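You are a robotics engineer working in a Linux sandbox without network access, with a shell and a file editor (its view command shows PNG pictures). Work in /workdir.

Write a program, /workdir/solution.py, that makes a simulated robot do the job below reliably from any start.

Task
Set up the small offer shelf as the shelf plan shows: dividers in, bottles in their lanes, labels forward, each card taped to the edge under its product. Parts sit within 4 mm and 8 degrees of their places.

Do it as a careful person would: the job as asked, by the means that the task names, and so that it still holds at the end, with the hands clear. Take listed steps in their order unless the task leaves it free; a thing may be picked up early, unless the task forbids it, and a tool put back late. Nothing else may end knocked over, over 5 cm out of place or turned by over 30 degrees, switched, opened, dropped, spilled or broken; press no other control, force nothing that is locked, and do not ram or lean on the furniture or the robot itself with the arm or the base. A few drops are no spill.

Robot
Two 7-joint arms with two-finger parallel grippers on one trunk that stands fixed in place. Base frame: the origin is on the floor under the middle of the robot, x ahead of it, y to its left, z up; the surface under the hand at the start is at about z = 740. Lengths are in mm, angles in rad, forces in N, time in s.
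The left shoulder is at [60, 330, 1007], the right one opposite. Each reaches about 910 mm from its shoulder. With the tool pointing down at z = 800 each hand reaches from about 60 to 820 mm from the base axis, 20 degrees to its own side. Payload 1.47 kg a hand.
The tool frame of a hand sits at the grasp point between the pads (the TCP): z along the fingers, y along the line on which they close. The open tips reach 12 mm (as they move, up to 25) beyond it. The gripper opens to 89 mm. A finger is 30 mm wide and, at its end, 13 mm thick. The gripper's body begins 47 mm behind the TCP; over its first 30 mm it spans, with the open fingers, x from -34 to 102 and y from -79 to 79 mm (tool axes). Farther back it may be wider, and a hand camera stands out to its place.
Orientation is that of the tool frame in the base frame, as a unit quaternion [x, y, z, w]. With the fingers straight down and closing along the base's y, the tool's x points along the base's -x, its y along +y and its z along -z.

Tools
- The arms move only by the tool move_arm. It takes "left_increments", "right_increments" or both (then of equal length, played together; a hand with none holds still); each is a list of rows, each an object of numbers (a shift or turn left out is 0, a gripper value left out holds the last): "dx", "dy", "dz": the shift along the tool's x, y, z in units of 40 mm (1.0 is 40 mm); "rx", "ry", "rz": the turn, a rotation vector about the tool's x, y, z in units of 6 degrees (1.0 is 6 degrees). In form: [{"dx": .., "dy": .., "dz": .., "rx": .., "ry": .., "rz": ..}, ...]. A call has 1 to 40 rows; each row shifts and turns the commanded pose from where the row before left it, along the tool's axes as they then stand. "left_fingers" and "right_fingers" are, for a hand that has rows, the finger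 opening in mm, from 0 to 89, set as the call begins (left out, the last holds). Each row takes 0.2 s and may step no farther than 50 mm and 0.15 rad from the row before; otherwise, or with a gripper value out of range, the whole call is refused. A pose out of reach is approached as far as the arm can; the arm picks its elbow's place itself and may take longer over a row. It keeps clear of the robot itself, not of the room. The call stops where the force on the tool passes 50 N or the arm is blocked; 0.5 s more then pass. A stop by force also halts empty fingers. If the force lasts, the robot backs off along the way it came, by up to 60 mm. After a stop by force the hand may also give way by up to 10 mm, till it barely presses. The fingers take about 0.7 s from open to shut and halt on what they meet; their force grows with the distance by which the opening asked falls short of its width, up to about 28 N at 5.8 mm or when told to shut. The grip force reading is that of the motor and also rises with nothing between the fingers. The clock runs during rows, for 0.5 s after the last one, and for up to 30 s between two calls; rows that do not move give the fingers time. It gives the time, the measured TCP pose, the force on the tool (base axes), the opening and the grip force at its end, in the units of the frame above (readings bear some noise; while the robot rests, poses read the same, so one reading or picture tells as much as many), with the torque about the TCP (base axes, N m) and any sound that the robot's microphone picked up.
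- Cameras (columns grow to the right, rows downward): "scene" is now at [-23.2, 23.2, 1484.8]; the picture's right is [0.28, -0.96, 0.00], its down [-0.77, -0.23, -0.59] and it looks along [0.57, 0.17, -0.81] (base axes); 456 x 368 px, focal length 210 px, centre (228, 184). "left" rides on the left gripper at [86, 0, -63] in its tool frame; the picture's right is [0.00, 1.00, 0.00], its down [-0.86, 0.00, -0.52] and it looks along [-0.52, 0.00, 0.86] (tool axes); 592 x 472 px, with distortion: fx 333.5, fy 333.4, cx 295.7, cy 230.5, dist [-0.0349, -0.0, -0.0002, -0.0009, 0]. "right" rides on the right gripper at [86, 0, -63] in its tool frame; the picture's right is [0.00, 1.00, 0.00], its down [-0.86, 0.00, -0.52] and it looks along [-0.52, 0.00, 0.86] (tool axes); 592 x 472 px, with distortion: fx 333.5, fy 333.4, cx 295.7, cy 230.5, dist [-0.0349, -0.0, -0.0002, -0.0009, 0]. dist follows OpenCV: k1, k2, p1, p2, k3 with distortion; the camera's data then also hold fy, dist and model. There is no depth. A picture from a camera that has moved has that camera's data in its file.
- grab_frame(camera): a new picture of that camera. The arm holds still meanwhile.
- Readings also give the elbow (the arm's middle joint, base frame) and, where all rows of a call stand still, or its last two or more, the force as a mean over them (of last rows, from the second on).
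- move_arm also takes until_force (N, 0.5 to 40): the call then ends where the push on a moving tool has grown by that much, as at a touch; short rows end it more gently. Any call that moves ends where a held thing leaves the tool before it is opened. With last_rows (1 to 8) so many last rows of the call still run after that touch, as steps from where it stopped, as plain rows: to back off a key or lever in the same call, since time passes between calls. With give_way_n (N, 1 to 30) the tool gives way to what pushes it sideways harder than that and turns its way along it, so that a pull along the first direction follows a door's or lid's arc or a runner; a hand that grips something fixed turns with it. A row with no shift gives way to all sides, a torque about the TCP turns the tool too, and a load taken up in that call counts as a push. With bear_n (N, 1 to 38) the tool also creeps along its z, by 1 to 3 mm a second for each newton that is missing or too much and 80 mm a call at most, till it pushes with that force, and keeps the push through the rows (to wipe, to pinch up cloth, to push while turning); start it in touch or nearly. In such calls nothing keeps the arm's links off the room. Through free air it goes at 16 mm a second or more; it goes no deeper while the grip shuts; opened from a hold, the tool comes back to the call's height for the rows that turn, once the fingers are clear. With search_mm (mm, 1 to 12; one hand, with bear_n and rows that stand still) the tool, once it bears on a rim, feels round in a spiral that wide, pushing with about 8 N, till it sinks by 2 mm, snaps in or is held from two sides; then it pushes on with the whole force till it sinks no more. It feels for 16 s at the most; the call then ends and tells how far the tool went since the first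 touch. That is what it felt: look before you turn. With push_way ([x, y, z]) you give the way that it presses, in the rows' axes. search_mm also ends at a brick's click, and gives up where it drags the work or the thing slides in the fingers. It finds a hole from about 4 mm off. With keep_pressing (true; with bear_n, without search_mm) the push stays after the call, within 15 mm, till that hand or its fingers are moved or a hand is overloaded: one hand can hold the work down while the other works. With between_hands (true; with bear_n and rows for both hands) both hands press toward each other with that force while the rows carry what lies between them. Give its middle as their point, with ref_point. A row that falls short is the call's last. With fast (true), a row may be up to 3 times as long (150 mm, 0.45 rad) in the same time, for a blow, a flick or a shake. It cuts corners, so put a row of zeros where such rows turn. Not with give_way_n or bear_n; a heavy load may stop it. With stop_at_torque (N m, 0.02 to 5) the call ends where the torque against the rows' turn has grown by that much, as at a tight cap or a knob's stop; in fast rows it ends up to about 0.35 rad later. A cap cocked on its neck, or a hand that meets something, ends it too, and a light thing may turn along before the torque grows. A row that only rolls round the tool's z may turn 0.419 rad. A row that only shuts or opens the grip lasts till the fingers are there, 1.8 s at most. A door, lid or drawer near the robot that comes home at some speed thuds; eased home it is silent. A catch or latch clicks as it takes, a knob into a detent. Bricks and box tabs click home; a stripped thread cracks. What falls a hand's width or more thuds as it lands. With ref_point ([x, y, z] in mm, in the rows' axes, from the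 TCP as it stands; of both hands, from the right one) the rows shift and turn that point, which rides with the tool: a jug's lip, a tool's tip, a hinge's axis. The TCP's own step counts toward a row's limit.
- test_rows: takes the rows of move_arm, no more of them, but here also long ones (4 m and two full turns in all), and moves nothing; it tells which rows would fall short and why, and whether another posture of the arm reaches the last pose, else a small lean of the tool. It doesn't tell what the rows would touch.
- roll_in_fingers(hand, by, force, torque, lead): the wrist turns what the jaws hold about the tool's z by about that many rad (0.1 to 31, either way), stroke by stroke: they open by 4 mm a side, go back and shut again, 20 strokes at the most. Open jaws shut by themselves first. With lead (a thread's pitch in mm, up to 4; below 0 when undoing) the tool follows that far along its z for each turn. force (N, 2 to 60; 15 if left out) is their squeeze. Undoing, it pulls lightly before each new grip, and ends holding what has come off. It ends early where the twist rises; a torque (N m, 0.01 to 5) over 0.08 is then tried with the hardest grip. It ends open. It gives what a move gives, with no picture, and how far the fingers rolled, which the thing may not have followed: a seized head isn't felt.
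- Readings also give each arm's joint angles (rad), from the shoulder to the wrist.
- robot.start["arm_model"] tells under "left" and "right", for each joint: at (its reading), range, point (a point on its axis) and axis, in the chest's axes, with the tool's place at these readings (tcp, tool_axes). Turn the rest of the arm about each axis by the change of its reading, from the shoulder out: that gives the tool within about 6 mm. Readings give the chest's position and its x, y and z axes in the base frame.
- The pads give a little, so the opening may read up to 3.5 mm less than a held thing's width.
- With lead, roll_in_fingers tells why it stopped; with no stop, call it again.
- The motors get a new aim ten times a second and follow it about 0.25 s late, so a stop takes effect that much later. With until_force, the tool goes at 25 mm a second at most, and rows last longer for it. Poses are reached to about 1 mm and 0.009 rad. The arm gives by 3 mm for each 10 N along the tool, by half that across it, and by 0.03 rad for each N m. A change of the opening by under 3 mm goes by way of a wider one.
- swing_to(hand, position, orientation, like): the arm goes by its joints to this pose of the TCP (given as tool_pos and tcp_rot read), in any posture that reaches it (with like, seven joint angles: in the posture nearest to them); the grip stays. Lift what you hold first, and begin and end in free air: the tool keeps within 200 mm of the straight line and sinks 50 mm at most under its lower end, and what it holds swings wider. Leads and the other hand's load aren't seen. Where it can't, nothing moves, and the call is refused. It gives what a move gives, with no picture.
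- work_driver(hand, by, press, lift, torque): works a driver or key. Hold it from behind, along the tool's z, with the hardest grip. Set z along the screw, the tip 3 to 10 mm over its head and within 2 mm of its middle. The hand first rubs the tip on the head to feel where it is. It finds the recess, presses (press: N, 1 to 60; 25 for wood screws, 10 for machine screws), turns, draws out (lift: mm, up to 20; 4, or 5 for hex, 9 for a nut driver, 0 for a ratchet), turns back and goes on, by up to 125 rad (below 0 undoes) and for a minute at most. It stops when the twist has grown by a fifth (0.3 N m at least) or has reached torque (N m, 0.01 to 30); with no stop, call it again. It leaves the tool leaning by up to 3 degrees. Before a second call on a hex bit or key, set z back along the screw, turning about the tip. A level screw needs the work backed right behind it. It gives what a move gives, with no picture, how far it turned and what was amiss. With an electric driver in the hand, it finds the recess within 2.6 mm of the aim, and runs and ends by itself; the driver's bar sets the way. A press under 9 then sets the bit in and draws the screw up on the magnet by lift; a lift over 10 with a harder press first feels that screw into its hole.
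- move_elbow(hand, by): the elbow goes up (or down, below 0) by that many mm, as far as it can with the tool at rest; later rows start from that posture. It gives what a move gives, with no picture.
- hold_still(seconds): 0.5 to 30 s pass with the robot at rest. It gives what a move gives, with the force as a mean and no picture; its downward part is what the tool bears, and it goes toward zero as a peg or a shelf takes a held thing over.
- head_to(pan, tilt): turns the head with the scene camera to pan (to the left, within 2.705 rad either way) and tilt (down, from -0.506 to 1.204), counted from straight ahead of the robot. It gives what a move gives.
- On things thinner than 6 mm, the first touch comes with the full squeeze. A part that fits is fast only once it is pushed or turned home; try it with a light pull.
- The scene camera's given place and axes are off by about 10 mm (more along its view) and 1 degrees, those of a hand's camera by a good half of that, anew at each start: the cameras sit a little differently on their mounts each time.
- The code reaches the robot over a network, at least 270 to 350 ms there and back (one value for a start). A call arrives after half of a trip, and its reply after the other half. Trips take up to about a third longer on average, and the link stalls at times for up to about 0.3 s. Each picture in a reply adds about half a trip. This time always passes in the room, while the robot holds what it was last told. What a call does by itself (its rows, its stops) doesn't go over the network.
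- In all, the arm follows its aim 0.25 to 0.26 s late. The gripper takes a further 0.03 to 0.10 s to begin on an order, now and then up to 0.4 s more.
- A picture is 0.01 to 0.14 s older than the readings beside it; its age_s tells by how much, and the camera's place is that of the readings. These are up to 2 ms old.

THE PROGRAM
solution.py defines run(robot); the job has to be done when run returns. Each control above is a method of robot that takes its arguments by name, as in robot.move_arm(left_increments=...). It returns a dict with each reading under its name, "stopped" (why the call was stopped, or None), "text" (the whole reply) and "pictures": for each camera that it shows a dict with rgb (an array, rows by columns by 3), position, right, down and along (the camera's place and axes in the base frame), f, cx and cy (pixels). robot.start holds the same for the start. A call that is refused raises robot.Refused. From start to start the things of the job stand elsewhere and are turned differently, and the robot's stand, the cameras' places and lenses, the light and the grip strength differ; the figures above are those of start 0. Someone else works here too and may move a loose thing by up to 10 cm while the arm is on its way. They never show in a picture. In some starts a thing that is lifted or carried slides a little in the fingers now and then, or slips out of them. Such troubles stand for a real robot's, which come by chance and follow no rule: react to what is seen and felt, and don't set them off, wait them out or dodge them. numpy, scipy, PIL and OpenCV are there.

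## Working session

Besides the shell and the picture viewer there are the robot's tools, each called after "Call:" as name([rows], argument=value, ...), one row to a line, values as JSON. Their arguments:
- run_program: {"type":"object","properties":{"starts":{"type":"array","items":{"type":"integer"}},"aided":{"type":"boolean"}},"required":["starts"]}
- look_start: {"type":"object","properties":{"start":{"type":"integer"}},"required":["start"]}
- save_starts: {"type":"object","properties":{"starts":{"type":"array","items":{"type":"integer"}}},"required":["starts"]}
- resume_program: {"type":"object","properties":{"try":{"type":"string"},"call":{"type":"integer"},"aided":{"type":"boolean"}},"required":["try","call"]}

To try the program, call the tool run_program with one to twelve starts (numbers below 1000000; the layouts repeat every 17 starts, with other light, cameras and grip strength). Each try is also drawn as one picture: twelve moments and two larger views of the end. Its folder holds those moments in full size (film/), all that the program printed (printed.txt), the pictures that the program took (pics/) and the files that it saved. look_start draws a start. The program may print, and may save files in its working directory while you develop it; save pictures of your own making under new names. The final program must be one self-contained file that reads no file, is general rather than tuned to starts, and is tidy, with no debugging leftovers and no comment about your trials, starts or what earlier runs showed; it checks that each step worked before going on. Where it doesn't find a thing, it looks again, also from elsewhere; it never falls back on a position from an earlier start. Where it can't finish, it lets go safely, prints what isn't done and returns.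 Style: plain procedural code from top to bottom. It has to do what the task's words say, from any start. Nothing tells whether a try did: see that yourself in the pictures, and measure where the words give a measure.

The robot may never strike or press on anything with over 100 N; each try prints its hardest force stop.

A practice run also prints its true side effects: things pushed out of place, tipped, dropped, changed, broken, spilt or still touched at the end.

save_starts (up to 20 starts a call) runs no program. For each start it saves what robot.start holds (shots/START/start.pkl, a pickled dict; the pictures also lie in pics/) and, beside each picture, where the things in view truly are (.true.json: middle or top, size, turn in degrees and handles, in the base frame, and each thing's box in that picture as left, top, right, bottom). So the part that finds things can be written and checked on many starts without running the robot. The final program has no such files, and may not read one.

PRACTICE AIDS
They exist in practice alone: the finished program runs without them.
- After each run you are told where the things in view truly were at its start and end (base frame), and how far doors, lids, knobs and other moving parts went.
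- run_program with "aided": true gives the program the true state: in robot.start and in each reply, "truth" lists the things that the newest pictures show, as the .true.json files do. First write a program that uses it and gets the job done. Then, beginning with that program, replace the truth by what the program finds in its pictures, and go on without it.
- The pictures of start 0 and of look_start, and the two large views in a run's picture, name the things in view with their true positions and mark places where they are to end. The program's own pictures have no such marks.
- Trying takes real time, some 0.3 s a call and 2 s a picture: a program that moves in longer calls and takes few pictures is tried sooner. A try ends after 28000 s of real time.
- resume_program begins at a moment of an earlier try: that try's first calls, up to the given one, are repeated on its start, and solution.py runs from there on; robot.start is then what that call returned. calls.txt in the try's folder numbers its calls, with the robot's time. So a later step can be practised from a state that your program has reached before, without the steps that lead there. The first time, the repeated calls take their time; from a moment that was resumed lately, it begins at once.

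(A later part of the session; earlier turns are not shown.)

```bash
cd /workdir && cat src/g_fit.py src/g_hunt.py
```

```text
# ---------------------------------------------------------------- what the things look like

# Heights on a bottle's shoulder and cap, with the half depth and the half width there.
FOOT = ((0, 15.2, 24.0), (4, 18.3, 27.0))
SHOULDERS = {
    "floor wash": ((98, 18.3, 27.2), (105, 17.6, 26.5), (112, 16.4, 24.5), (124.5, 13.7, 14.9)),
    "surface cleaner": ((105, 18.3, 27.2), (112, 18, 26.6), (117, 17.1, 24.6), (121, 15.5, 21.4), (124.5, 13.3, 14.8)),
    "bath cleaner": ((105, 18.3, 27.2), (112, 18.1, 26.9), (117, 17.5, 25.7), (121, 16.8, 22.7), (124.5, 14.2, 15.4)),
    "toilet gel": ((85, 18.3, 27.2), (97, 17.7, 26), (105, 16.7, 24.4), (112, 15.2, 21), (124.5, 13.7, 13.8)),
}
CAP = ((131.1, 13.5, 13.5), (152, 13.5, 13.5), (153, 12.6, 12.6))
SQUARENESS = 3.6
# The half width, the foot and the top of the front label (side -1) and of the back label.
LABELS = {-1: (21, 15.8, 86), 1: (19.1, 18.5, 82.9)}


@functools.cache
def rings(levels):
    """Points round a bottle at each level; its section goes from round at the neck to nearly square."""
    angles, points = np.linspace(0, 2 * np.pi, 40, endpoint=False), []
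    for z, depth, width in levels:
        power = 2 / np.interp(width, (13.5, 27), (2, SQUARENESS))
        x, y = (np.sign(part) * np.abs(part) ** power for part in (np.cos(angles), np.sin(angles)))
        points.append(np.column_stack([depth * x, width * y, np.full(len(x), z)]))
    return np.vstack(points)


def on_label(side, ys, zs):
    y, z = grid(ys, zs).T
    return np.column_stack([side * 19.1 * (1 - np.abs(y / 27) ** SQUARENESS) ** (1 / SQUARENESS), y, z])


def divider_face(x):
    arc = np.exp(1j * np.linspace(0, np.pi / 2, 6)) * 13 + (42.5 - 13j)
    return np.array([(x, side * spot.real, spot.imag) for side in (-1, 1) for spot in (*arc, 55.5 - 55j)])


def silhouette(view, pose, points):
    """The outline of the convex hull of the points, and its corners in the picture."""
    pixels = project(view, apply(pose, points)).astype(np.float32)
    loop = cv2.convexHull(pixels, returnPoints=False)[:, 0]
    loop = np.append(loop, loop[0])
    length = np.append(0, np.cumsum(np.linalg.norm(np.diff(pixels[loop], axis=0), axis=1)))
    at = np.arange(0, length[-1] - 0.2, max(4, length[-1] / 120))
    spots, ahead = (np.column_stack([np.interp(at + k, length, axis) for axis in points[loop].T]) for k in (0, 0.2))
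    ways = [way / np.linalg.norm(way, axis=1, keepdims=True) for way in (ahead - spots, spots - points.mean(0))]
    return np.column_stack([spots, *ways, np.full(len(at), ANY)]), pixels[loop]


def outlines(thing, view, pose, finely=True):
    """The thing's edges that show in the view, each with the colour inside it; a divider's faint ones only finely."""
    eye = apply(inverse(pose), view.eye)
    side = 1 if eye[0] > 0 else -1
    if thing.kind == "divider":
        near, far = divider_face(2.5 * side), divider_face(-2.5 * side)
        parts = [(silhouette(view, pose, np.vstack([near, far]))[0], "white patch")]
        return parts + [(silhouette(view, pose, near)[0], None)] if finely and abs(eye[0]) > 20 else parts
    if thing.kind == "card":
        if eye[0] > -0.2 * np.linalg.norm(eye):
            return [(silhouette(view, pose, grid((-0.4, 0.4), (-45, 45), (-64, 0)))[0], None)]
        bands = (("header", 0, -15.4), (thing.product + " card", -15.4, -32), ("yellow", -32, -64))
        parts = [(stroke((-0.4, y, top - 2), (-0.4, y, foot + 2), (0, y, 0), ANY, 2.5), colour)
                 for colour, top, foot in bands for y in (-45, 45)]
        return parts + [(stroke((-0.4, -42, z), (-0.4, 42, z), (0, 0, up), ANY, 4), colour) for colour, z, up in (
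            ("header", 0, 1), ("header", -15.4, -1), ("yellow", -32, 1), ("yellow", -64, -1))]
    cap, corners = silhouette(view, pose, rings(CAP))
    body = silhouette(view, pose, rings(FOOT + SHOULDERS[thing.product]))[0]
    uncovered = [cv2.pointPolygonTest(corners, tuple(pixel), True) < -2 for pixel in project(view, apply(pose, body[:, :3]))]
    parts = [(cap, thing.product + " cap"), (body[uncovered], thing.product)]
    half, low, high = LABELS[side]
    for ys, zs, along, inward in (((-half, half), np.arange(low + 3, high, 6), (0, 0, 1), (0, -1, 0)),
                                  (np.linspace(3 - half, half - 3, 8), (low, high), (0, 1, 0), (0, 0, -1))):
        spots = on_label(side, ys, zs)
        normals = spots * (1, 0.35, 0)
        facing = ((eye - spots) * normals).sum(1) / np.linalg.norm(eye - spots, axis=1) / np.linalg.norm(normals, axis=1)
        rows = np.column_stack([spots, np.tile(along, (len(spots), 1)), np.sign(spots - (0, 0, 50)) * inward, np.full(len(spots), ANY)])
        parts.append((rows[facing > 0.2], thing.product))
    return parts


# ---------------------------------------------------------------- fitting a thing to pictures

# How far a pose may stray from a guess: along x, y and z in mm, and about them in rad.
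STANDING = {"bottle": np.array([30, 30, 0.4, 0.003, 0.003, 1.0]), "divider": np.array([30, 30, 0.4, 0.003, 0.012, 1.0]),
            "card": np.array([30, 30, 0.4, 0.003, 0.04, 1.0])}
LOOSE = np.array([30, 30, 30, 0.5, 0.5, 0.5])
# How many pixels from the outline an edge is looked for, round by round.
REACHES = (10, 6, 4, 3, 2, 2)


def stand_under(thing, pose):
    """The part of its rack or holder that a plate must stand in, to be upright just above the table."""
    if thing.kind == "bottle" or tilt_of(pose) > 0.12 or not TABLE_Z + 60 < pose[2, 3] < TABLE_Z + 74:
        return []
    depth, width, height = (25, 50, 22) if thing.kind == "divider" else (15, 56, 16)
    return [box(upright(*pose[:2, 3], TABLE_Z, yaw_of(pose)), (-depth, -width, 0), (depth, width, height))]


def edges_of(thing, view, pose, reach, room):
    """The edges of the thing that are found in the view, and how many could have been."""
    found, expected = [], 0
    for outline, colour in outlines(thing, view, pose, finely=reach <= 3):
        outline = visible(view, pose, outline, room) if len(outline) else outline
        if len(outline):
            found.append(find_edges(view, pose, outline, reach, colour))
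            expected += len(outline)
    return [np.vstack(part) for part in zip(*found)] or [np.zeros((0, width)) for width in (3, 2, 2)], expected


def refine(thing, views, guess, slack, frame=None, reaches=REACHES):
    """Moves the guess, in the frame or its own, until the thing's edges lie on those in the views.

    Gives the pose, the share of all edges that agree with it, and for each view how many do and how many could.
    """
    frame = guess if frame is None else frame
    to_frame = inverse(frame) @ guess
    rooms = [as_room(scenery(thing) + view.hand + stand_under(thing, guess)) for view in views]

    def placed(values):
        return frame @ shift(*values[:3] * slack[:3]) @ turn(*values[3:] * slack[3:]) @ to_frame

    def residuals(values):
        pose = placed(values)
        return [misses(view, pose, edges) for view, (edges, _) in zip(views, found)]

    values = np.zeros(6)
    for reach in reaches:
        found = [edges_of(thing, view, placed(values), reach, room) for view, room in zip(views, rooms)]
        miss, step = np.concatenate(residuals(values)), np.zeros(6)
        slopes = np.column_stack([(np.concatenate(residuals(values + probe)) - miss) * 1e3 for probe in np.eye(6) / 1e3])
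        for scale in np.array([1, 0.7, 0.5, 0.4]) * max(reach / 2, 1.5):
            weighted = slopes.T / (1 + ((miss + slopes @ step) / scale) ** 2) / max(reach, 4)
            step = np.linalg.solve(weighted @ slopes + np.eye(6), -weighted @ miss - values)
        values = values + step
    agree = np.array([np.sum(np.abs(miss) < 1) for miss in residuals(values)])
    expected = np.array([count for _, count in found])
    return SimpleNamespace(pose=placed(values), share=agree.sum() / (expected.sum() + 10), agree=agree, expected=expected)


def best_fit(thing, views, guesses, slack, frame=None, lead=0.0, reaches=REACHES):
    """The best of the fits from the guesses; the first of them has the lead."""
    fits = [refine(thing, views, guess, slack, frame, reaches) for guess in guesses]
    return max(fits, key=lambda fit: fit.share + lead * (fit is fits[0]))



# ---------------------------------------------------------------- finding things

MIDDLE = {"bottle": (0, 0, 76), "divider": (0, 0, -27.5), "card": (0, 0, -32)}
# The heights of a thing's frame above the table, and above the deck, at which it can stand.
LEVELS = {"bottle": ((0,), (0,)), "divider": ((63, 55), (43, 55)), "card": ((70,), (70,))}


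def middle_of(thing):
    return apply(thing.pose, MIDDLE[thing.kind])


def over_deck(points):
    x, y, _ = apply(inverse(world.shelf), points).T
    return (x > 0) & (x < DECK_DEPTH) & (np.abs(y) < DECK_HALF)


def ground_under(points):
    return np.where(over_deck(points), world.shelf[2, 3], TABLE_Z)


def stands(pose):
    return tilt_of(pose) < 0.12


def slack_of(thing, pose):
    return STANDING[thing.kind] if stands(pose) else LOOSE


def pattern_of(thing, standing):
    """The colours on a thing and round it; a search begins from the middle of the first row."""
    if thing.kind == "bottle":
        return [(thing.product, 0.3, grid((0,), (-19, 0, 19), (92, 104)), 0),
                (thing.product, 0.3, grid((0,), (-24, 24), (8, 35, 62)), 0),
                (thing.product + " cap", 0.4, grid((-6, 6), (-6, 6), (138, 149)), 0)]
    if thing.kind == "card":
        ys = np.linspace(-42, 42, 7)
        return [("header", 0.3, grid((0,), ys, (-3, -12.5)), -1), (thing.product + " card", 0.45, grid((0,), ys, (-18, -29)), -1),
                ("yellow", 0.25, np.vstack([grid((0,), ys, (-33.7,)), grid((0,), (-43.5, 0, 43.5), (-39, -45))]), -1)]
    if standing:
        return [("white line", 1.0, grid((0,), range(-48, 49, 8), (-1,)), 0),
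                ("white line", -0.5, np.vstack([grid((0,), (-70, -62, 62, 70), (-1,)), grid((-9, 9), (-30, 0, 30), (2,))]), 0)]
    return [("white patch", 1.0, grid((0,), (-50, -25, 0, 25, 50), (-6, -27.5, -49)), 0),
            ("white patch", -0.8, np.vstack([grid((0,), (-64, 64), (-8, -27, -47)), grid((0,), (-40, 0, 40), (9, -64))]), 0)]


def look_alikes(thing, pose, standing):
    """The pose, and those that the thing's colours do not tell from it."""
    if thing.kind == "bottle":
        return [pose @ turn(0, 0, spin) for spin in (0, 0.8, 1.6, -0.8)]
    if standing or thing.kind == "card":
        return [pose @ shift(x, y, 0) for x, y in ((0, 0), (3.5, 0), (-3.5, 0), (0, 6), (0, -6))]
    return [pose, pose @ shift(0, 0, -55) @ turn(np.pi, 0, 0)]


def set_level(thing, pose):
    """The pose set exactly upright at a height where the thing stands, if it is nearly so; else None."""
    point = pose[:3, 3]
    for level in ground_under(point) + np.array(LEVELS[thing.kind][int(over_deck(point))]):
        if stands(pose) and abs(point[2] - level) < 3.5:
            return upright(*point[:2], level, yaw_of(pose))
    return None


def product_on(card, pose, views):
    """The product whose colour the band of a card at that pose shows; None if the views do not tell."""
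    views = [unexplained(view, screens(view, card), []) for view in views]
    band = grid((0,), range(-42, 43, 3), (-20, -23.5, -27))
    shown = [likeness(views, [(product + " card", 1, band, -1)], pose[None])[0] for product in PRODUCTS]
    return PRODUCTS[np.argmax(shown)] if max(shown) > 0.2 else None


def is_other_card(thing, views):
    return thing.kind == "card" and product_on(thing, thing.pose, views) not in (thing.product, None)


def hunt(thing, views, standing):
    """Searches the views for the thing, standing as things do at the start or lying anyhow. Gives a fit or None."""
    pattern, thin = pattern_of(thing, standing), standing and thing.kind != "bottle"
    spots = apply(world.shelf, grid(range(-330, 480, 4 if thin else 8), range(-760, 560, 4 if thin else 8), (0,)))
    spots[:, 2] = ground_under(spots)
    core, yaws = pattern[0][2].mean(0), [turn(0, 0, yaw) for yaw in np.radians(range(0, 360, 10 if thin else 20))]
    if standing:
        spots[:, 2] += core[2] + np.where(over_deck(spots), *(levels[0] for levels in LEVELS[thing.kind][::-1]))
        attitudes, spread = np.array(yaws), np.array([2.5, 6, 0, 0, 0, 0.06] if thin else [4, 4, 0, 0, 0, 0.5])
    else:
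        spots = np.vstack([spots + (0, 0, height) for height in ((20, 45, 70) if thing.kind == "bottle" else (3, 22, 42, 62))])
        spots = np.vstack([spots, apply(world.shelf, grid((-1,), range(-230, 231, 5), (-10, 0, 10)))])
        tilts = [turn(0, tilt, 0) for tilt in (1.57, 1.9, 1.15, 0.7, 0.3, 0)] + [turn(0, 1.57, 0) @ turn(0, 0, 0.5), turn(1.57, 0, 0)]
        attitudes, spread = np.array([yaw @ tilt for yaw in yaws for tilt in tilts]), np.array([5, 5, 5, 0.12, 0.12, 0.12])
    views = [unexplained(view, screens(view, thing), loose_boxes(thing)) for view in views]
    evidence = likeness(views, [(pattern[0][0], 1, [(0, 0, 0)], 0)], placed_at(spots, [np.eye(4)]))
    spots = spots[np.argsort(-evidence * np.random.default_rng(0).uniform(0.6, 1, len(spots)))[:200]]
    fits = []
    for likely, pose in best_poses(views, pattern, placed_at(spots, attitudes @ shift(*-core)), spread, 4):
        if likely > 0.2 and (not fits or likely > 0.6 * fits[0].likely):
            seeing = [view for view in views if sample(view.clear, project(view, apply(pose, core))) > 0]
            seeing = sorted(seeing, key=lambda view: np.linalg.norm(view.eye - pose[:3, 3]))[:5] or views
            for guess in look_alikes(thing, pose, standing):
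                fit = refine(thing, seeing, guess, slack_of(thing, pose) if standing else LOOSE)
                fit.likely, fit.views = likeness(views, pattern, fit.pose[None])[0], seeing
                fits.append(fit)
    fits = [fit for fit in fits if thing.kind != "card" or product_on(thing, fit.pose, fit.views) == thing.product]
    fit = max(fits, key=lambda each: each.share + each.likely, default=None)
    world.dbg = fit
    least = {"bottle": (0.45, 0.22), "divider": (0.55, 0.4), "card": (0.6, 0.22)}[thing.kind]
    return fit if fit and fit.share > least[0] and fit.likely > least[1] else None


def locate(thing, views, anyhow):
    """Sets the thing's pose from the views, if they show it."""
    fits = [hunt(thing, views, standing) for standing in (True, False)[:1 + anyhow]]
    fit = max(filter(None, fits), key=lambda each: each.share, default=None)
    if fit is None:
        return
    level = set_level(thing, fit.pose)
    thing.pose = fit.pose if level is None else refine(thing, fit.views, level, slack_of(thing, level)).pose
    thing.views, thing.faced = [] if thing.kind == "divider" and level is not None else fit.views[:2], False
    world.stands += stand_under(thing, thing.pose)


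def confirm(thing, views, slack=None):
    """Corrects the thing's pose by new views of it; raises where the last of them does not show it there."""
    guesses = [thing.pose]
    if slack is None:
        guesses += ([thing.pose @ turn(0, 0, spin) for spin in (0.25, -0.25, 0.7, -0.7)] if thing.kind == "bottle"
                    else [thing.pose @ shift(x, 0, 0) for x in (3.5, -3.5, 7, -7)])
    fit = best_fit(thing, thing.views + views, guesses, slack_of(thing, thing.pose) if slack is None else slack, lead=0.02)
    note("confirm", thing, fit)
    if fit.agree[-1] < 0.45 * fit.expected[-1]:
        raise RuntimeError(f"the {name_of(thing)} is not where it was")
    thing.pose, thing.views = fit.pose, (thing.views + views)[-2:]


def read_label(thing, view):
    """Turns the bottle's frame so that its front is the side with the coloured label, if the view tells which that is."""
    eye = apply(inverse(thing.pose), view.eye) - (0, 0, 60)
    side = 1 if eye[0] > 0 else -1
    spots = apply(thing.pose, on_label(side, range(-14, 15), range(51, 68)))
    pixels = project(view, spots)
    shown = (sample(view.clear, pixels) > 0.99) & in_sight(view.eye, spots, screens(view, thing))
    if abs(eye[0]) < 0.35 * np.linalg.norm(eye) or shown.mean() < 0.9:
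        return
    colours = sample(cv2.GaussianBlur(view.rgb, (0, 0), 1.2), pixels[shown]) + 1
    colours /= colours.mean(1, keepdims=True)
    gaudy = np.ptp(colours, axis=1).mean() + 3 * np.linalg.norm(colours.std(0))
    if not 0.22 < gaudy < 0.38:
        thing.faced = True
        if (gaudy > 0.3) != (side < 0):
            thing.pose = thing.pose @ turn(0, 0, np.pi)


def hands_by_nearness(point):
    """Both hands, first the one that is nearer to the point or already at work."""
    return sorted(HANDS, key=lambda hand: np.linalg.norm(world.arm[hand].shoulder - point) + 80 * is_parked(hand))


def view_face(thing, pose, away, shunned=()):
    """A view of a thing's face by either hand, or None."""
    for hand in hands_by_nearness(pose[:3, 3]):
        park(OTHER[hand])
        view = look_at_face(hand, thing, pose, away, shunned)
        if view is not None:
            return view
    return None


def study(thing):
    """Looks closely at a thing's face before it is moved: is it the right card, which way does a bottle's label point?"""
    seen = []
    while len(seen) < 4:
        view = view_face(thing, thing.pose, 260.0 if thing.kind == "bottle" else 220.0, seen)
        if view is None:
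            return
        seen.append(view)
        confirm(thing, [view])
        if thing.kind == "bottle":
            read_label(thing, view)
        elif is_other_card(thing, [view]):
            raise RuntimeError(f"the {name_of(thing)} is not where it was")
        if thing.faced or thing.kind != "bottle":
            return


def look_round(x, y, eyes):
    """Views of a spot of the table, given in the shelf's frame, from eyes given relative to it."""
    views, target = [], on_shelf(x, y, -50)
    hand = hands_by_nearness(target)[0]
    park(OTHER[hand])
    for eye in eyes:
        views.append(look(hand, on_shelf(x + eye[0], y + eye[1], eye[2]), target))
    return [view for view in views if view is not None]


def review(views, slack=None):
    """Checks each thing that shows well in the views, and forgets the place of one that is not there."""
    for thing in [thing for thing in world.things if thing.pose is not None]:
        leans = (0, 0.15, -0.15) if thing.kind == "divider" and stands(thing.pose) else (0,)
        guesses = [thing.pose @ shift(0, 0, -55) @ turn(0, lean, 0) @ shift(0, 0, 55) for lean in leans]
        fit = best_fit(thing, views, guesses, slack_of(thing, thing.pose) if slack is None else slack[thing.kind], lead=0.08, reaches=(5, 3, 2, 2))
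        note("review", thing, fit)
        if fit.expected.sum() > 100 and (fit.share < 0.3 or is_other_card(thing, views)):
            lose(thing, middle_of(thing))
        elif fit.expected.sum() > 100 and fit.share > 0.5 and slack is not None:
            thing.pose = fit.pose


def lose(thing, near):
    thing.pose, thing.near, thing.views, thing.faced = None, near, [], False


def lost_things():
    return [thing for thing in world.things if thing.pose is None and thing.searches < 4]


def search():
    """Looks for the things whose places are unknown: first where they were last, then all over the table."""
    near = apply(inverse(world.shelf), lost_things()[0].near)[:2]
    spots = sorted([(-90, 300), (220, 300), (-130, 0), (210, 0), (-90, -330), (200, -330), (50, -620)],
                   key=lambda spot: np.linalg.norm(near - spot))
    world.unseen = [box(np.eye(4), (180, -900, 0), (1200, 900, TABLE_Z + 160))]
    if any(thing.kind == "bottle" for thing in lost_things()):
        world.unseen.append(box(world.shelf, (0, -DECK_HALF, 0), (DECK_DEPTH, DECK_HALF, 160)))
    views = []
    try:
        for x, y in [near] + spots:
            new = look_round(x, y, ((-170, 0, 230), (30, 110, 300), (30, -110, 300)))
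            if new:
                review(new)
                views = (views + new)[-9:]
                for thing in lost_things():
                    locate(thing, views, anyhow=True)
            if not lost_things():
                break
    finally:
        world.unseen = []
        for thing in lost_things():
            thing.searches += 2


def survey():
    """Finds the shelf, the cameras' errors, the plan and the things."""
    world.unseen = [box(np.eye(4), (180, -900, 0), (1200, 900, 910)), box(np.eye(4), (630, -500, 0), (1200, 500, 1100))]
    for pan, offset in ((0.0, 0), (0.3, 30), (-0.3, -30)):
        for hand in HANDS:
            park(hand)
        world.shelf = None
        world.reading = world.robot.head_to(pan=pan, tilt=0.92)
        world.shelf = spot_shelf(photograph("scene"), shift(520, 0, TABLE_Z + DECK_HEIGHT), (270, 24))
        if world.shelf is None:
            continue
        world.unseen[1] = box(world.shelf @ shift(230, 0, 0) @ turn(0, PLAN_LEAN, 0), (-3, -400, -34), (60, 400, 270))
        views = []
        for hand, side in SIDE.items():
            park(OTHER[hand])
            for eye, target, roll in (((50, 80, 340), (70, 60, 0), 0), ((50, 130, 230), (75, 110, 0), -side * 1.7),
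                                      ((50, 130, 230), (75, 110, 0), side * 1.7), ((-70, 90, 300), (210, 20, 30), None)):
                view = look(hand, on_shelf(eye[0] + offset, side * eye[1], eye[2]), on_shelf(target[0], side * target[1], target[2]), roll)
                if view is not None and not views:
                    closer = spot_shelf(view, world.shelf, (75, 4))
                    world.shelf = world.shelf if closer is None else closer
                views += [view] * (view is not None)
        if len(views) > 5 and calibrate(views):
            views = [mounted(view, world.mount[view.camera]) for view in views]
            if read_plan(views):
                break
    else:
        raise RuntimeError("the shelf or its plan is not found")
    world.unseen = world.unseen[:1]
    rack = look_round(50, -350, ((-90, 0, 270), (70, 20, 290)))
    views += rack + look_round(-40, 330, ((-80, 0, 330),)) + look_round(220, 330, ((-50, 0, 340),))
    for thing in world.things:
        if thing.kind == "bottle":
            locate(thing, views, anyhow=False)
    if all(thing.pose is not None for thing in world.things if thing.kind == "bottle"):
        world.unseen = [box(np.eye(4), (180, -900, 0), (1200, 900, TABLE_Z + 75))]
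    card = next(thing for thing in world.things if thing.kind == "card")
    front = [view_face(card, world.shelf @ shift(-110, y, 70 - DECK_HEIGHT), 260.0) for y in (170, 0, -170)]
    front = [view for view in front if view is not None]
    for kind, among in (("card", front), ("divider", rack + views[4:8])):
        for thing in world.things:
            if thing.kind == kind and among:
                locate(thing, among, anyhow=False)
    world.unseen = []
```

```bash
cd /workdir && cat src/h_plan.py src/i_handle.py
```

```text
# ---------------------------------------------------------------- choosing a hand and a grasp

LIFT = {"bottle": 28.0, "divider": 45.0, "card": 28.0}
BOTTLE_DEPTHS = (121.0, 77.0)


def slot_place(index):
    return world.shelf @ upright(SLOT_X, PITCH * (2 - index), 43.0, np.pi / 2)


def bottle_place(lane, x):
    return world.shelf @ shift(x, PITCH * (1.5 - lane), 0)


def card_place(lane):
    return world.shelf @ shift(-0.8, PITCH * (1.5 - lane), 6.8)


def grasp_at(pads, width, cost, play=24.0, felt=8.0):
    """A grasp from the pose of the pads' middle, whose z points back along the fingers.

    The fingers open by play beyond the width; the last felt mm of their tips find their room by touch.
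    """
    return SimpleNamespace(pose=pads @ shift(0, 0, 13) @ DOWN, width=width, cost=cost, play=play, felt=felt)


def face_grasps(offsets=(0,), leans=range(-40, 41, 10)):
    """Grasps on a divider's faces over its top edge."""
    return [grasp_at(shift(0, y, 12 * abs(lean) - 23) @ turn(0, 0, spin) @ turn(0, lean, 0), 5, abs(lean) / 2 + abs(y) / 100)
            for y in offsets for spin in (np.pi / 2, -np.pi / 2) for lean in np.radians(leans)]


def grasps(thing, many):
    """The usual ways to grip a thing, or many more for one that is hemmed in."""
    if thing.kind == "card":
        return [grasp_at(shift(0, y, 6.8) @ turn(0, 0, spin), 0.9, (23 - play) / 20 + abs(y) / 30, play)
                for y in ((0, -15, 15, -24, 24, -32, 32) if many else (0,))
                for play in (23.0, 11.0) for spin in (np.pi / 2, -np.pi / 2)]
    if thing.kind == "divider":
        return face_grasps((0, -20, 20, -38, 38) if many else (0,))
    options = [grasp_at(shift(0, 0, 143 + 4 * abs(lean)) @ turn(0, 0, spin) @ turn(0, lean, 0) @ shift(x, 0, 0), 27,
                        abs(lean) / 2 + 0.15 * abs(np.sin(spin)) + abs(x) / 10, felt=3.0)
               for x in ((0, -6, 6) if many and stands(thing.pose) else (0,)) for spin in np.radians(range(0, 360, 15))
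               for lean in np.radians((0, -10, -20, -30, -40, -48, 10, 20, 30))]
    if not stands(thing.pose):
        options += [grasp_at(shift(0, 0, z) @ turn(0, 0, spin) @ turn(0, lean, 0) @ shift(0, 0, 2 + 8.5 * abs(np.cos(lean))), width,
                             0.3 + abs(z - 75) / 40 + (20 - play) / 20, play, felt=3.0)
                    for z in ((80, 55, 30, 100) if many else (80,)) for play in ((20.0, 11.0) if many else (20.0,))
                    for spin, width in ((0, 54), (np.pi, 54), (np.pi / 2, 36.6), (-np.pi / 2, 36.6))
                    for lean in np.radians((-35, -45, -55, -70, -90, -110, 35, 45, 55, 70, 90, 110))]
    return options


def odd_grasps(many):
    """Grasps on a fallen divider that do not serve to set it into a slot: across its edges, or from an end or its foot."""
    across = [grasp_at(shift(0, y, -27.5) @ turn(0, face * np.pi / 2, 0) @ turn(0, 0, spin) @ turn(0, lean, 0)
                       @ shift(0, 0, 7.5 + 12 * abs(lean)), 55, (38 - abs(y)) / 20 + (16 - play) / 10 + 4 * abs(lean), play, felt=20.0)
              for y in ((-38, 38, -20, 20, 0) if many else (-38, 38)) for play in ((16.0, 9.0) if many else (16.0,))
              for lean in ((0, -0.25, 0.25) if many else (0,)) for face in (-1, 1) for spin in (np.pi / 2, -np.pi / 2)]
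    return across + [grasp_at(shift(0, end * 40, -30) @ turn(-end * angle, 0, 0) @ turn(0, 0, spin), 5, 0.3)
                     for end in (-1, 1) for angle in np.radians((75, 100, 125, 145, 180)) for spin in (np.pi / 2, -np.pi / 2)]


def entry(thing, place, room):
    """Where a carried thing waits, and is looked at, before it goes straight into its place."""
    if thing.kind != "bottle":
        return place @ shift(-12, 0, 85) if thing.kind == "card" else shift(0, 0, 58) @ place
    before = shift(*world.shelf[:3, :3] @ (30 - apply(inverse(world.shelf), place[:3, 3])[0], 0, 55)) @ place
    free = gaps(carried(thing_balls(thing), [before]), room).min() > 5
    return before if free and over_deck(place[:3, 3]) else shift(0, 0, 28) @ place


def reach_for(hand, thing, place, grasp):
    """The tool's pose on a thing; a standing divider has play enough for a slight lean toward the shoulder."""
    pose = place @ grasp.pose
    leaned = within_reach(hand, pose, (0, 0, 30), (0, 1, 2, 3, 4), 640) if thing.kind == "divider" and stands(place) else None
    return pose if leaned is None else leaned


def effort(hand, thing, place, grasp, room, taking):
    """How hard it is to take or leave a thing there with that grasp; infinite where it cannot be done."""
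    pose = reach_for(hand, thing, place, grasp) if taking else place @ grasp.pose
    if pose[2, 2] > -0.3 or stretch(hand, pose) > 644:
        return np.inf
    moved = shift(0, 0, LIFT[thing.kind]) @ pose if taking else entry(thing, place, room) @ grasp.pose
    poses = [pose, pose @ shift(0, 0, -35), moved]
    longest = max(stretch(hand, each) for each in poses)
    balls = hand_balls(grasp.width + (grasp.play if taking else 12))
    balls[:, 2] = np.minimum(balls[:, 2], 18 - grasp.felt)
    gap = gaps(carried(balls, poses), room).min()
    joints = easy_joints(hand, pose) if gap > 3 and longest < 644 else None
    if joints is None or gaps(link_balls(hand, joints), room).min() < 20:
        return np.inf
    snags = sum(distance(pose, snag) < 10 and angle_between(pose, snag) < 0.25 for snag in world.snags)
    return max(longest - 610, 0) / 50 + max(12 - gap, 0) / 15 + max(abs(joints[6]) - 2, 0) + 0.2 * abs(joints[4]) + 2 * snags


def costs_at(thing, place, options, taking):
    """What each of the options, a hand with a grasp, costs at the place; infinite where it does not work."""
    room = obstacles(thing)
    return np.array([effort(hand, thing, place, grasp, room, taking) + grasp.cost for hand, grasp in options])


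def stopovers(thing, near):
    """Free places where a thing can be set down to be taken anew."""
    yaws = [turn(0, 0, yaw) for yaw in np.radians(range(0, 360, 30))]
    if thing.kind == "card":
        places = [card_place(world.lanes.index(thing.product)) @ shift(0, 0, 4)]
    elif thing.kind == "divider":
        spots = [slot_place(index) for index in (2, 1, 3, 0, 4)] + [slot_place(index) @ shift(0, 0, 12) for index in (1.5, 2.5, 0.5, 3.5)]
        places = [spot @ yaw for spot in spots for yaw in yaws[::6]]
    else:
        spots = grid(range(-150, 151, 50), range(-150, 151, 50), (TABLE_Z,)) + (*near[:2], 0)
        spots = [spot for spot in spots if cv2.pointPolygonTest(world.table, tuple(spot[:2]), True) > 10]
        spots = [shift(*spot) for spot in sorted(spots, key=lambda spot: np.linalg.norm(spot - near))]
        places = [spot @ yaw for spot in [bottle_place(lane, 45) for lane in (1, 2, 0, 3)] + spots[:12] for yaw in yaws]
        if not stands(thing.pose):
            height = 18.3 if abs(thing.pose[2, 0]) > 0.7 else 27.0
            lying = upright(0, 0, height, 0) @ turn(0, np.pi / 2, 0) @ turn(0, 0, (height > 20) * np.pi / 2) @ shift(0, 0, -76)
            places += [spot @ yaw @ lying @ over for spot in spots for yaw in yaws for over in yaws[::6]]
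    room, balls = obstacles(thing), thing_balls(thing)
    return [place for place in places if gaps(carried(balls, [shift(0, 0, 25) @ place]), room).min() > 12 * (thing.kind != "card")]


def plan_move(thing, goal, many=False):
    """The next legs toward the goal, best first, as (cost, hand, grasp, place): straight there or to a stopover."""
    options = list(itertools.product(HANDS, grasps(thing, many)))
    taking = costs_at(thing, thing.pose, options, True)
    legs = []
    for end in [goal, goal @ turn(0, 0, np.pi)][:1 + (thing.kind == "divider")]:
        leaving = costs_at(thing, end, options, False)
        legs += [(cost, *option, end) for cost, option in zip(taking + leaving, options) if cost < np.inf]
    first, second = ([i for i in np.argsort(costs)[:40] if costs[i] < np.inf] for costs in (taking, leaving))
    if thing.kind != "card" and first and second and min([leg[0] for leg in legs], default=9) > 2:
        for place in stopovers(thing, middle_of(thing)):
            down = taking[first] + costs_at(thing, place, [options[i] for i in first], False)
            if down.min() < np.inf and stands(place):
                up = (leaving[second] + costs_at(thing, place, [options[i] for i in second], True)).min()
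                wobbly = thing.kind == "divider" and place[2, 3] > goal[2, 3] + 5
                legs += [(1.5 + 4 * wobbly + down.min() + up, *options[first[down.argmin()]], place)] * int(up < np.inf)
            elif down.min() < np.inf and not any(stands(leg[3]) for leg in legs):
                leaned = [option for option in options if option[1].width > 30 and option[1].pose[2, 2] < -0.4]
                up = costs_at(thing, place, leaned, True).min()
                legs += [(6 + down.min() + up, *options[first[down.argmin()]], place)] * int(up < np.inf)
            if len(legs) > 40:
                break
    if thing.kind == "divider" and not stands(thing.pose):
        inserting = {options[i][0] for i in second}
        options = list(itertools.product(HANDS, odd_grasps(many)))
        costs = costs_at(thing, thing.pose, options, True) + [4 + 3 * (OTHER[hand] not in inserting) for hand, _ in options]
        legs += [(cost, *option, None) for cost, option in zip(costs, options) if cost < np.inf]
    return sorted(legs, key=lambda leg: leg[0])


def can_carry(hand, thing, grasp, place):
    """Whether there is a free way from taking the thing to its place's entry."""
    start, room = shift(0, 0, LIFT[thing.kind]) @ reach_for(hand, thing, thing.pose, grasp), obstacles(thing)
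    joints = easy_joints(hand, start)
    balls = np.vstack([hand_balls(grasp.width), thing_balls(thing, inverse(grasp.pose))])
    return joints is not None and route(hand, start, entry(thing, place, room) @ grasp.pose, joints, balls, room, 30.0) is not None


def meetings(hand, goal):
    """Poses in the air at which the other hand can take a held divider by its top edge, each with that grasp."""
    thing, held, other, room = world.load[hand], world.grasp[hand], OTHER[hand], obstacles()
    ends = [(goal, 0), (goal @ turn(0, 0, np.pi), 0)] + [(place, 3) for place in stopovers(thing, goal[:3, 3])]
    holding, ranked = carried(hand_balls(held.width + 12), [held.pose])[0], []
    for grasp in face_grasps((0, -16, 16, -30, 30, -39, 39), (0, -20, 20, -35, 35)):
        taking = carried(hand_balls(grasp.width + grasp.play), [grasp.pose, grasp.pose @ shift(0, 0, -30)]).reshape(-1, 4)
        apart = (np.linalg.norm(taking[:, None, :3] - holding[:, :3], axis=2) - taking[:, None, 3] - holding[:, 3]).min()
        if apart > 5 and held.pose[:3, 2] @ grasp.pose[:3, 2] > -0.4:
            onward = min(effort(other, thing, end, grasp, room, False) + extra for end, extra in ends)
            ranked += [(grasp.cost + onward + max(14 - apart, 0) / 15, grasp)] * int(onward < np.inf)
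    for _, grasp in sorted(ranked, key=lambda each: each[0]):
        down, found = unit(held.pose[:3, 2] + grasp.pose[:3, 2]), []
        level = turn(*Rotation.align_vectors([(0, 0, -1)], [down])[0].as_rotvec()) @ shift(0, 0, 27.5)
        for spot, yaw in itertools.product(grid((340, 420), (-120, 0, 120), (960, 1060)), np.radians(range(0, 360, 20))):
            place = upright(*spot, yaw) @ level
            tools = place @ held.pose, place @ grasp.pose
            if SIDE[hand] * (tools[1] - tools[0])[1, 2] > 0.7 * np.linalg.norm((tools[1] - tools[0])[:3, 2]):
                joints = [easy_joints(*pair) for pair in zip((hand, other), tools)]
                if all(each is not None for each in joints) and gaps(carried(hand_balls(40), tools), room).min() > 40:
                    found.append((sum(abs(q[4]) / 3 + max(abs(q[6]) - 2, 0) for q in joints) + spot[2] / 500, place))
        for _, place in sorted(found, key=lambda each: each[0])[:3]:
            yield place, grasp


# ---------------------------------------------------------------- taking things

def name_of(thing):
    return "divider" if thing.kind == "divider" else f"{thing.product} {thing.kind}"


def holds(hand):
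    width = world.grasp[hand].width
    return max(width - 4.5, 0.45 * width) <= world.reading[hand + "_width"] <= 1.05 * width + 1.5


def check_hold(hand):
    if not holds(hand):
        raise RuntimeError(f"the {name_of(world.load[hand])} is not between the fingers")


def load_pose(hand):
    return pose_of(hand) @ inverse(world.grasp[hand].pose)


def backed_off(hand, pose):
    """The pose drawn back along the fingers, as far as the arm reaches."""
    poses = [pose @ shift(0, 0, -back) for back in (60, 50, 42, 35)]
    return next((each for each in poses if stretch(hand, each) < 642), poses[-1])


def grip(hand, thing, grasp, goal):
    """Goes in along the fingers and shuts them; the pads centre the thing and set it square to themselves."""
    world.snags.append(goal)
    near = goal @ shift(0, 0, -min(12 if thing.kind == "card" else 42, distance(world.aim[hand], goal)))
    must(glide(hand, near))
    settle(hand, near, 1.5)
    if grasp.width > 50 and thing.kind == "divider":
        if glide(hand, goal @ shift(0, 0, 5), 2.0, until_force=3):
            must(glide(hand, world.aim[hand] @ shift(0, 0, -3.5)))
    else:
        must(glide(hand, goal, 5.0, until_force=5))
        settle(hand, goal, 0.7 if thing.kind == "card" else 1.0)
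    set_fingers(hand, 0)
    off = inverse(thing.pose @ grasp.pose) @ pose_of(hand)
    gripped = grasp.pose @ shift(off[0, 3], 0, off[2, 3]) @ turn(0, rotation_vector(off)[1], 0)
    world.load[hand], world.grasp[hand] = thing, SimpleNamespace(**{**vars(grasp), "pose": gripped})
    thing.views = []
    check_hold(hand)
    world.snags.pop()


def take(hand, thing, grasp):
    """Grips the thing and lifts it clear of what it stands on or in."""
    travel(hand, backed_off(hand, reach_for(hand, thing, thing.pose, grasp)), grasp.width + grasp.play)
    confirm(thing, [photograph(hand)])
    grip(hand, thing, grasp, reach_for(hand, thing, thing.pose, grasp))
    if thing.kind == "card" and thing.pose[2, 3] > world.shelf[2, 3]:
        must(nudge(hand, -12 * world.shelf[:3, 0], 2.0))
    must(nudge(hand, (0, 0, LIFT[thing.kind]), 8.0))
    check_hold(hand)


def inspect_load(hand, views):
    """Finds from the views how the thing sits in the fingers now; gives how far it has slid, in mm."""
    thing, guess, pads = world.load[hand], load_pose(hand), pose_of(hand) @ shift(0, 0, 13)
    slack = np.array([20, 0.7, 20, 0.3, 0.3, 0.3] if thing.kind == "bottle" else [20, 0.7, 20, 0.01, 0.5, 0.01])
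    if thing.kind != "bottle" and len(views) < 2 and world.grasp[hand].width < 50:
        return 0.0
    fast = refine(thing, views, guess, slack / 20, pads)
    spins = (0, 0.2, -0.2) if thing.kind == "bottle" else (0,)
    fit = best_fit(thing, views, [guess @ turn(0, 0, spin) for spin in spins], slack, pads, lead=0.04)
    if fit.share < 0.7:
        slid = [shift(0, 0, -down) @ pads @ turn(0, swing, 0) @ inverse(pads) @ guess
                for down in (0, 8, 16, 25) for swing in (0, 0.15, -0.15, 0.35, -0.35, 0.6, -0.6)]
        fit = best_fit(thing, views, slid, slack, pads, lead=0.08)
    note("load", thing, fit, guess)
    if fit.share < 0.45 or fit.expected.sum() < 50 or (len(views) < 2 and fit.share < fast.share + 0.05):
        return 0.0
    world.grasp[hand].pose = inverse(fit.pose) @ pose_of(hand)
    return distance(guess, fit.pose) + 50 * angle_between(guess, fit.pose)


def hand_over(hand, goal):
    """Passes a divider that was picked up askew to the other hand, which grips it by the top edge."""
    thing, other = world.load[hand], OTHER[hand]
    inspect_load(hand, [photograph(hand)])
    for place, grasp in itertools.islice(meetings(hand, goal), 12):
        poses = way_to(hand, place @ world.grasp[hand].pose)
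        if poses is not None:
            break
    else:
        raise RuntimeError("the hands find no place to meet")
    must(play(hand, poses, rest=3))
    check_hold(hand)
    travel(other, backed_off(other, load_pose(hand) @ grasp.pose), grasp.width + grasp.play)
    inspect_load(hand, [photograph(hand), photograph(other)])
    thing.pose = load_pose(hand)
    grip(other, thing, grasp, thing.pose @ grasp.pose)
    release(hand)
    return other


# ---------------------------------------------------------------- leaving things

def release(hand):
    set_fingers(hand, world.grasp[hand].width + 12)
    world.load[hand] = None
    must(glide(hand, backed_off(hand, world.aim[hand]), 12.0))


def stand_bottle(hand, place, watch):
    """Lowers the bottle until it stands, and again with a correction if it is not then in its place."""
    for tolerance in (2.2, 2.6, 6.0):
        above = shift(0, 0, min(load_pose(hand)[2, 3] - place[2, 3], 24)) @ place @ world.grasp[hand].pose
        must(glide(hand, above))
        settle(hand, above, 0.9)
        if not nudge(hand, (0, 0, place[2, 3] + 6 - load_pose(hand)[2, 3]), 4.0, until_force=2.5):
            nudge(hand, (0, 0, -12), 1.0, until_force=2.5)
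        check_hold(hand)
        inspect_load(hand, watch())
        miss = load_pose(hand)[:3, 3] - place[:3, 3]
        if np.linalg.norm(miss * (1, 1, 0.5)) < tolerance and angle_between(load_pose(hand), place) < 0.025 * tolerance:
            return
        must(nudge(hand, (0, 0, 10)))
    raise RuntimeError("the bottle does not come to stand in its place")


def insert_divider(hand, place, watch):
    """Lowers the divider into its slot, feeling for it a little to each side if it meets the deck."""
    glide(hand, shift(0, 0, 18) @ place @ world.grasp[hand].pose, 5.0, until_force=5)
    for across, along in ((0, 0), (0, 1.5), (0, -1.5), (1.2, 0), (-1.2, 0), (0, 3), (0, -3)):
        check_hold(hand)
        inspect_load(hand, watch())
        seated = place @ world.grasp[hand].pose
        above = shift(*place[:3, :3] @ (across, along, 15)) @ seated
        must(glide(hand, above, 8.0))
        settle(hand, above, 0.6)
        nudge(hand, (0, 0, -19), 1.5, until_force=5)
        check_hold(hand)
        if pose_of(hand)[2, 3] - seated[2, 3] < 4:
            return
        must(nudge(hand, (0, 0, 5)))
    raise RuntimeError("the divider does not go into its slot")


def stick_card(hand, place, watch):
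    """Brings the card's tape against the shelf's edge and presses it flat there."""
    for height in (14, 4, 4):
        above = place @ shift(-6, 0, height) @ world.grasp[hand].pose
        must(glide(hand, above, 8.0))
        settle(hand, above, 1.0)
        check_hold(hand)
        if inspect_load(hand, watch()) < 3 and height < 5:
            break
    before = place @ shift(-5, 0, 0) @ world.grasp[hand].pose
    tips = apply(before, grid((-15, 15), (0,), (25.1,)))[:, 2].min()
    before = shift(0, 0, max(world.shelf[2, 3] + 1.2 - tips, 0)) @ before
    settle(hand, before, 0.6)
    inward = place[:3, 0]
    if not nudge(hand, 11 * inward, 1.0, until_force=5):
        raise RuntimeError("the card does not meet the shelf's edge")
    if (pose_of(hand)[:3, 3] - before[:3, 3]) @ inward < 2:
        world.grasp[hand].pose = shift(0, 0, 1.5) @ world.grasp[hand].pose
        raise RuntimeError("the card is held off the shelf's edge")
    must(nudge(hand, 2.5 * inward, 1.0, rest=3))
    for _ in range(3):
        twist = world.reading[hand + "_torque"][2]
        note("press", world.reading[hand + "_contact_force"], twist)
        if abs(twist) < 0.12:
            break
        must(glide(hand, world.aim[hand] @ turn(0, 0, -np.clip(0.04 * twist, -0.02, 0.02)), rest=3))
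    must(nudge(hand, -1.5 * inward, 1.0))


def set_down(hand, place):
    """Carries the held thing to the place and lets it go there, while the other hand's camera watches."""
    thing = world.load[hand]
    travel(hand, entry(thing, place, obstacles()) @ world.grasp[hand].pose)
    check_hold(hand)
    cameras = [hand]
    if look_at_face(OTHER[hand], thing, shift(0, 0, 25) @ place, 290.0) is not None:
        cameras.append(OTHER[hand])

    def watch():
        return [photograph(camera) for camera in cameras]

    if inspect_load(hand, watch()) > 8:
        if effort(hand, thing, place, world.grasp[hand], obstacles(), False) == np.inf:
            raise RuntimeError(f"the {name_of(thing)} has slid too far in the fingers")
        must(glide(hand, entry(thing, place, obstacles()) @ world.grasp[hand].pose, 8.0))
    {"bottle": stand_bottle, "divider": insert_divider, "card": stick_card}[thing.kind](hand, place, watch)
    level = set_level(thing, load_pose(hand))
    thing.pose = load_pose(hand) if level is None else level
    release(hand)
    if thing.kind == "card":
        set_fingers(hand, 0)
        if holds(hand):
            world.load[hand] = thing
            raise RuntimeError(f"the {name_of(thing)} has stuck to a finger")
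    confirm(thing, watch(), PLACED[thing.kind])


def retreat(hand):
    """Draws the hand back from whatever it has met."""
    if world.load[hand] is None:
        glide(hand, backed_off(hand, world.aim[hand]), 12.0)
        return
    if world.load[hand].kind == "card":
        nudge(hand, -8 * world.shelf[:3, 0], 2.0)
    nudge(hand, (0, 0, 25), 8.0)


def deliver(hand, wanted):
    """Sets the held thing down in the wanted place or, where that fails, at a stopover."""
    thing, tries = world.load[hand], 0
    places = [wanted, wanted @ turn(0, 0, np.pi)] * 2 if thing.kind == "divider" else [wanted] * 2
    for place in places + stopovers(thing, load_pose(hand)[:3, 3]):
        if tries < 5 and effort(hand, thing, place, world.grasp[hand], obstacles(), False) < np.inf:
            try:
                return set_down(hand, place)
            except RuntimeError as trouble:
                if world.load[hand] is None or not holds(hand):
                    raise
                report(trouble)
                retreat(hand)
                park(OTHER[hand])
                tries += 1
    raise RuntimeError(f"no place is found for the {name_of(thing)}")


def press_card(thing, hands):
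    """Presses the tape home with the shut fingertips, in the middle and toward both ends."""
    inward, room = world.shelf[:3, 0], obstacles(thing)
    for hand, lean, side in itertools.product(hands, (0.42, 0.3, 0.2, 0.55), (-1, 1)):
        tip = turn(0, -lean, 0) @ turn(0, 0, side * np.pi / 2) @ DOWN @ shift(0, -12 * side, -24.5)
        readies = [thing.pose @ shift(-12, y, -23) @ tip for y in (0, 29, -29)]
        start = readies[0] @ shift(0, 0, -60)
        if (all(easy_joints(hand, pose) is not None for pose in (start, *readies))
                and gaps(carried(hand_balls(0), [start, *readies]), room).min() > 4 and way_to(hand, start) is not None):
            break
    else:
        report(f"the tape of the {name_of(thing)} cannot be pressed home")
        return
    park(OTHER[hand])
    travel(hand, start, 0)
    for ready in readies:
        must(glide(hand, ready, 12.0))
        if not nudge(hand, 32 * inward, 2.0, until_force=10):
            raise RuntimeError("the fingertips do not meet the card")
        must(glide(hand, ready, 6.0, rest=0))
    must(glide(hand, ready @ shift(0, 0, -70)))
```

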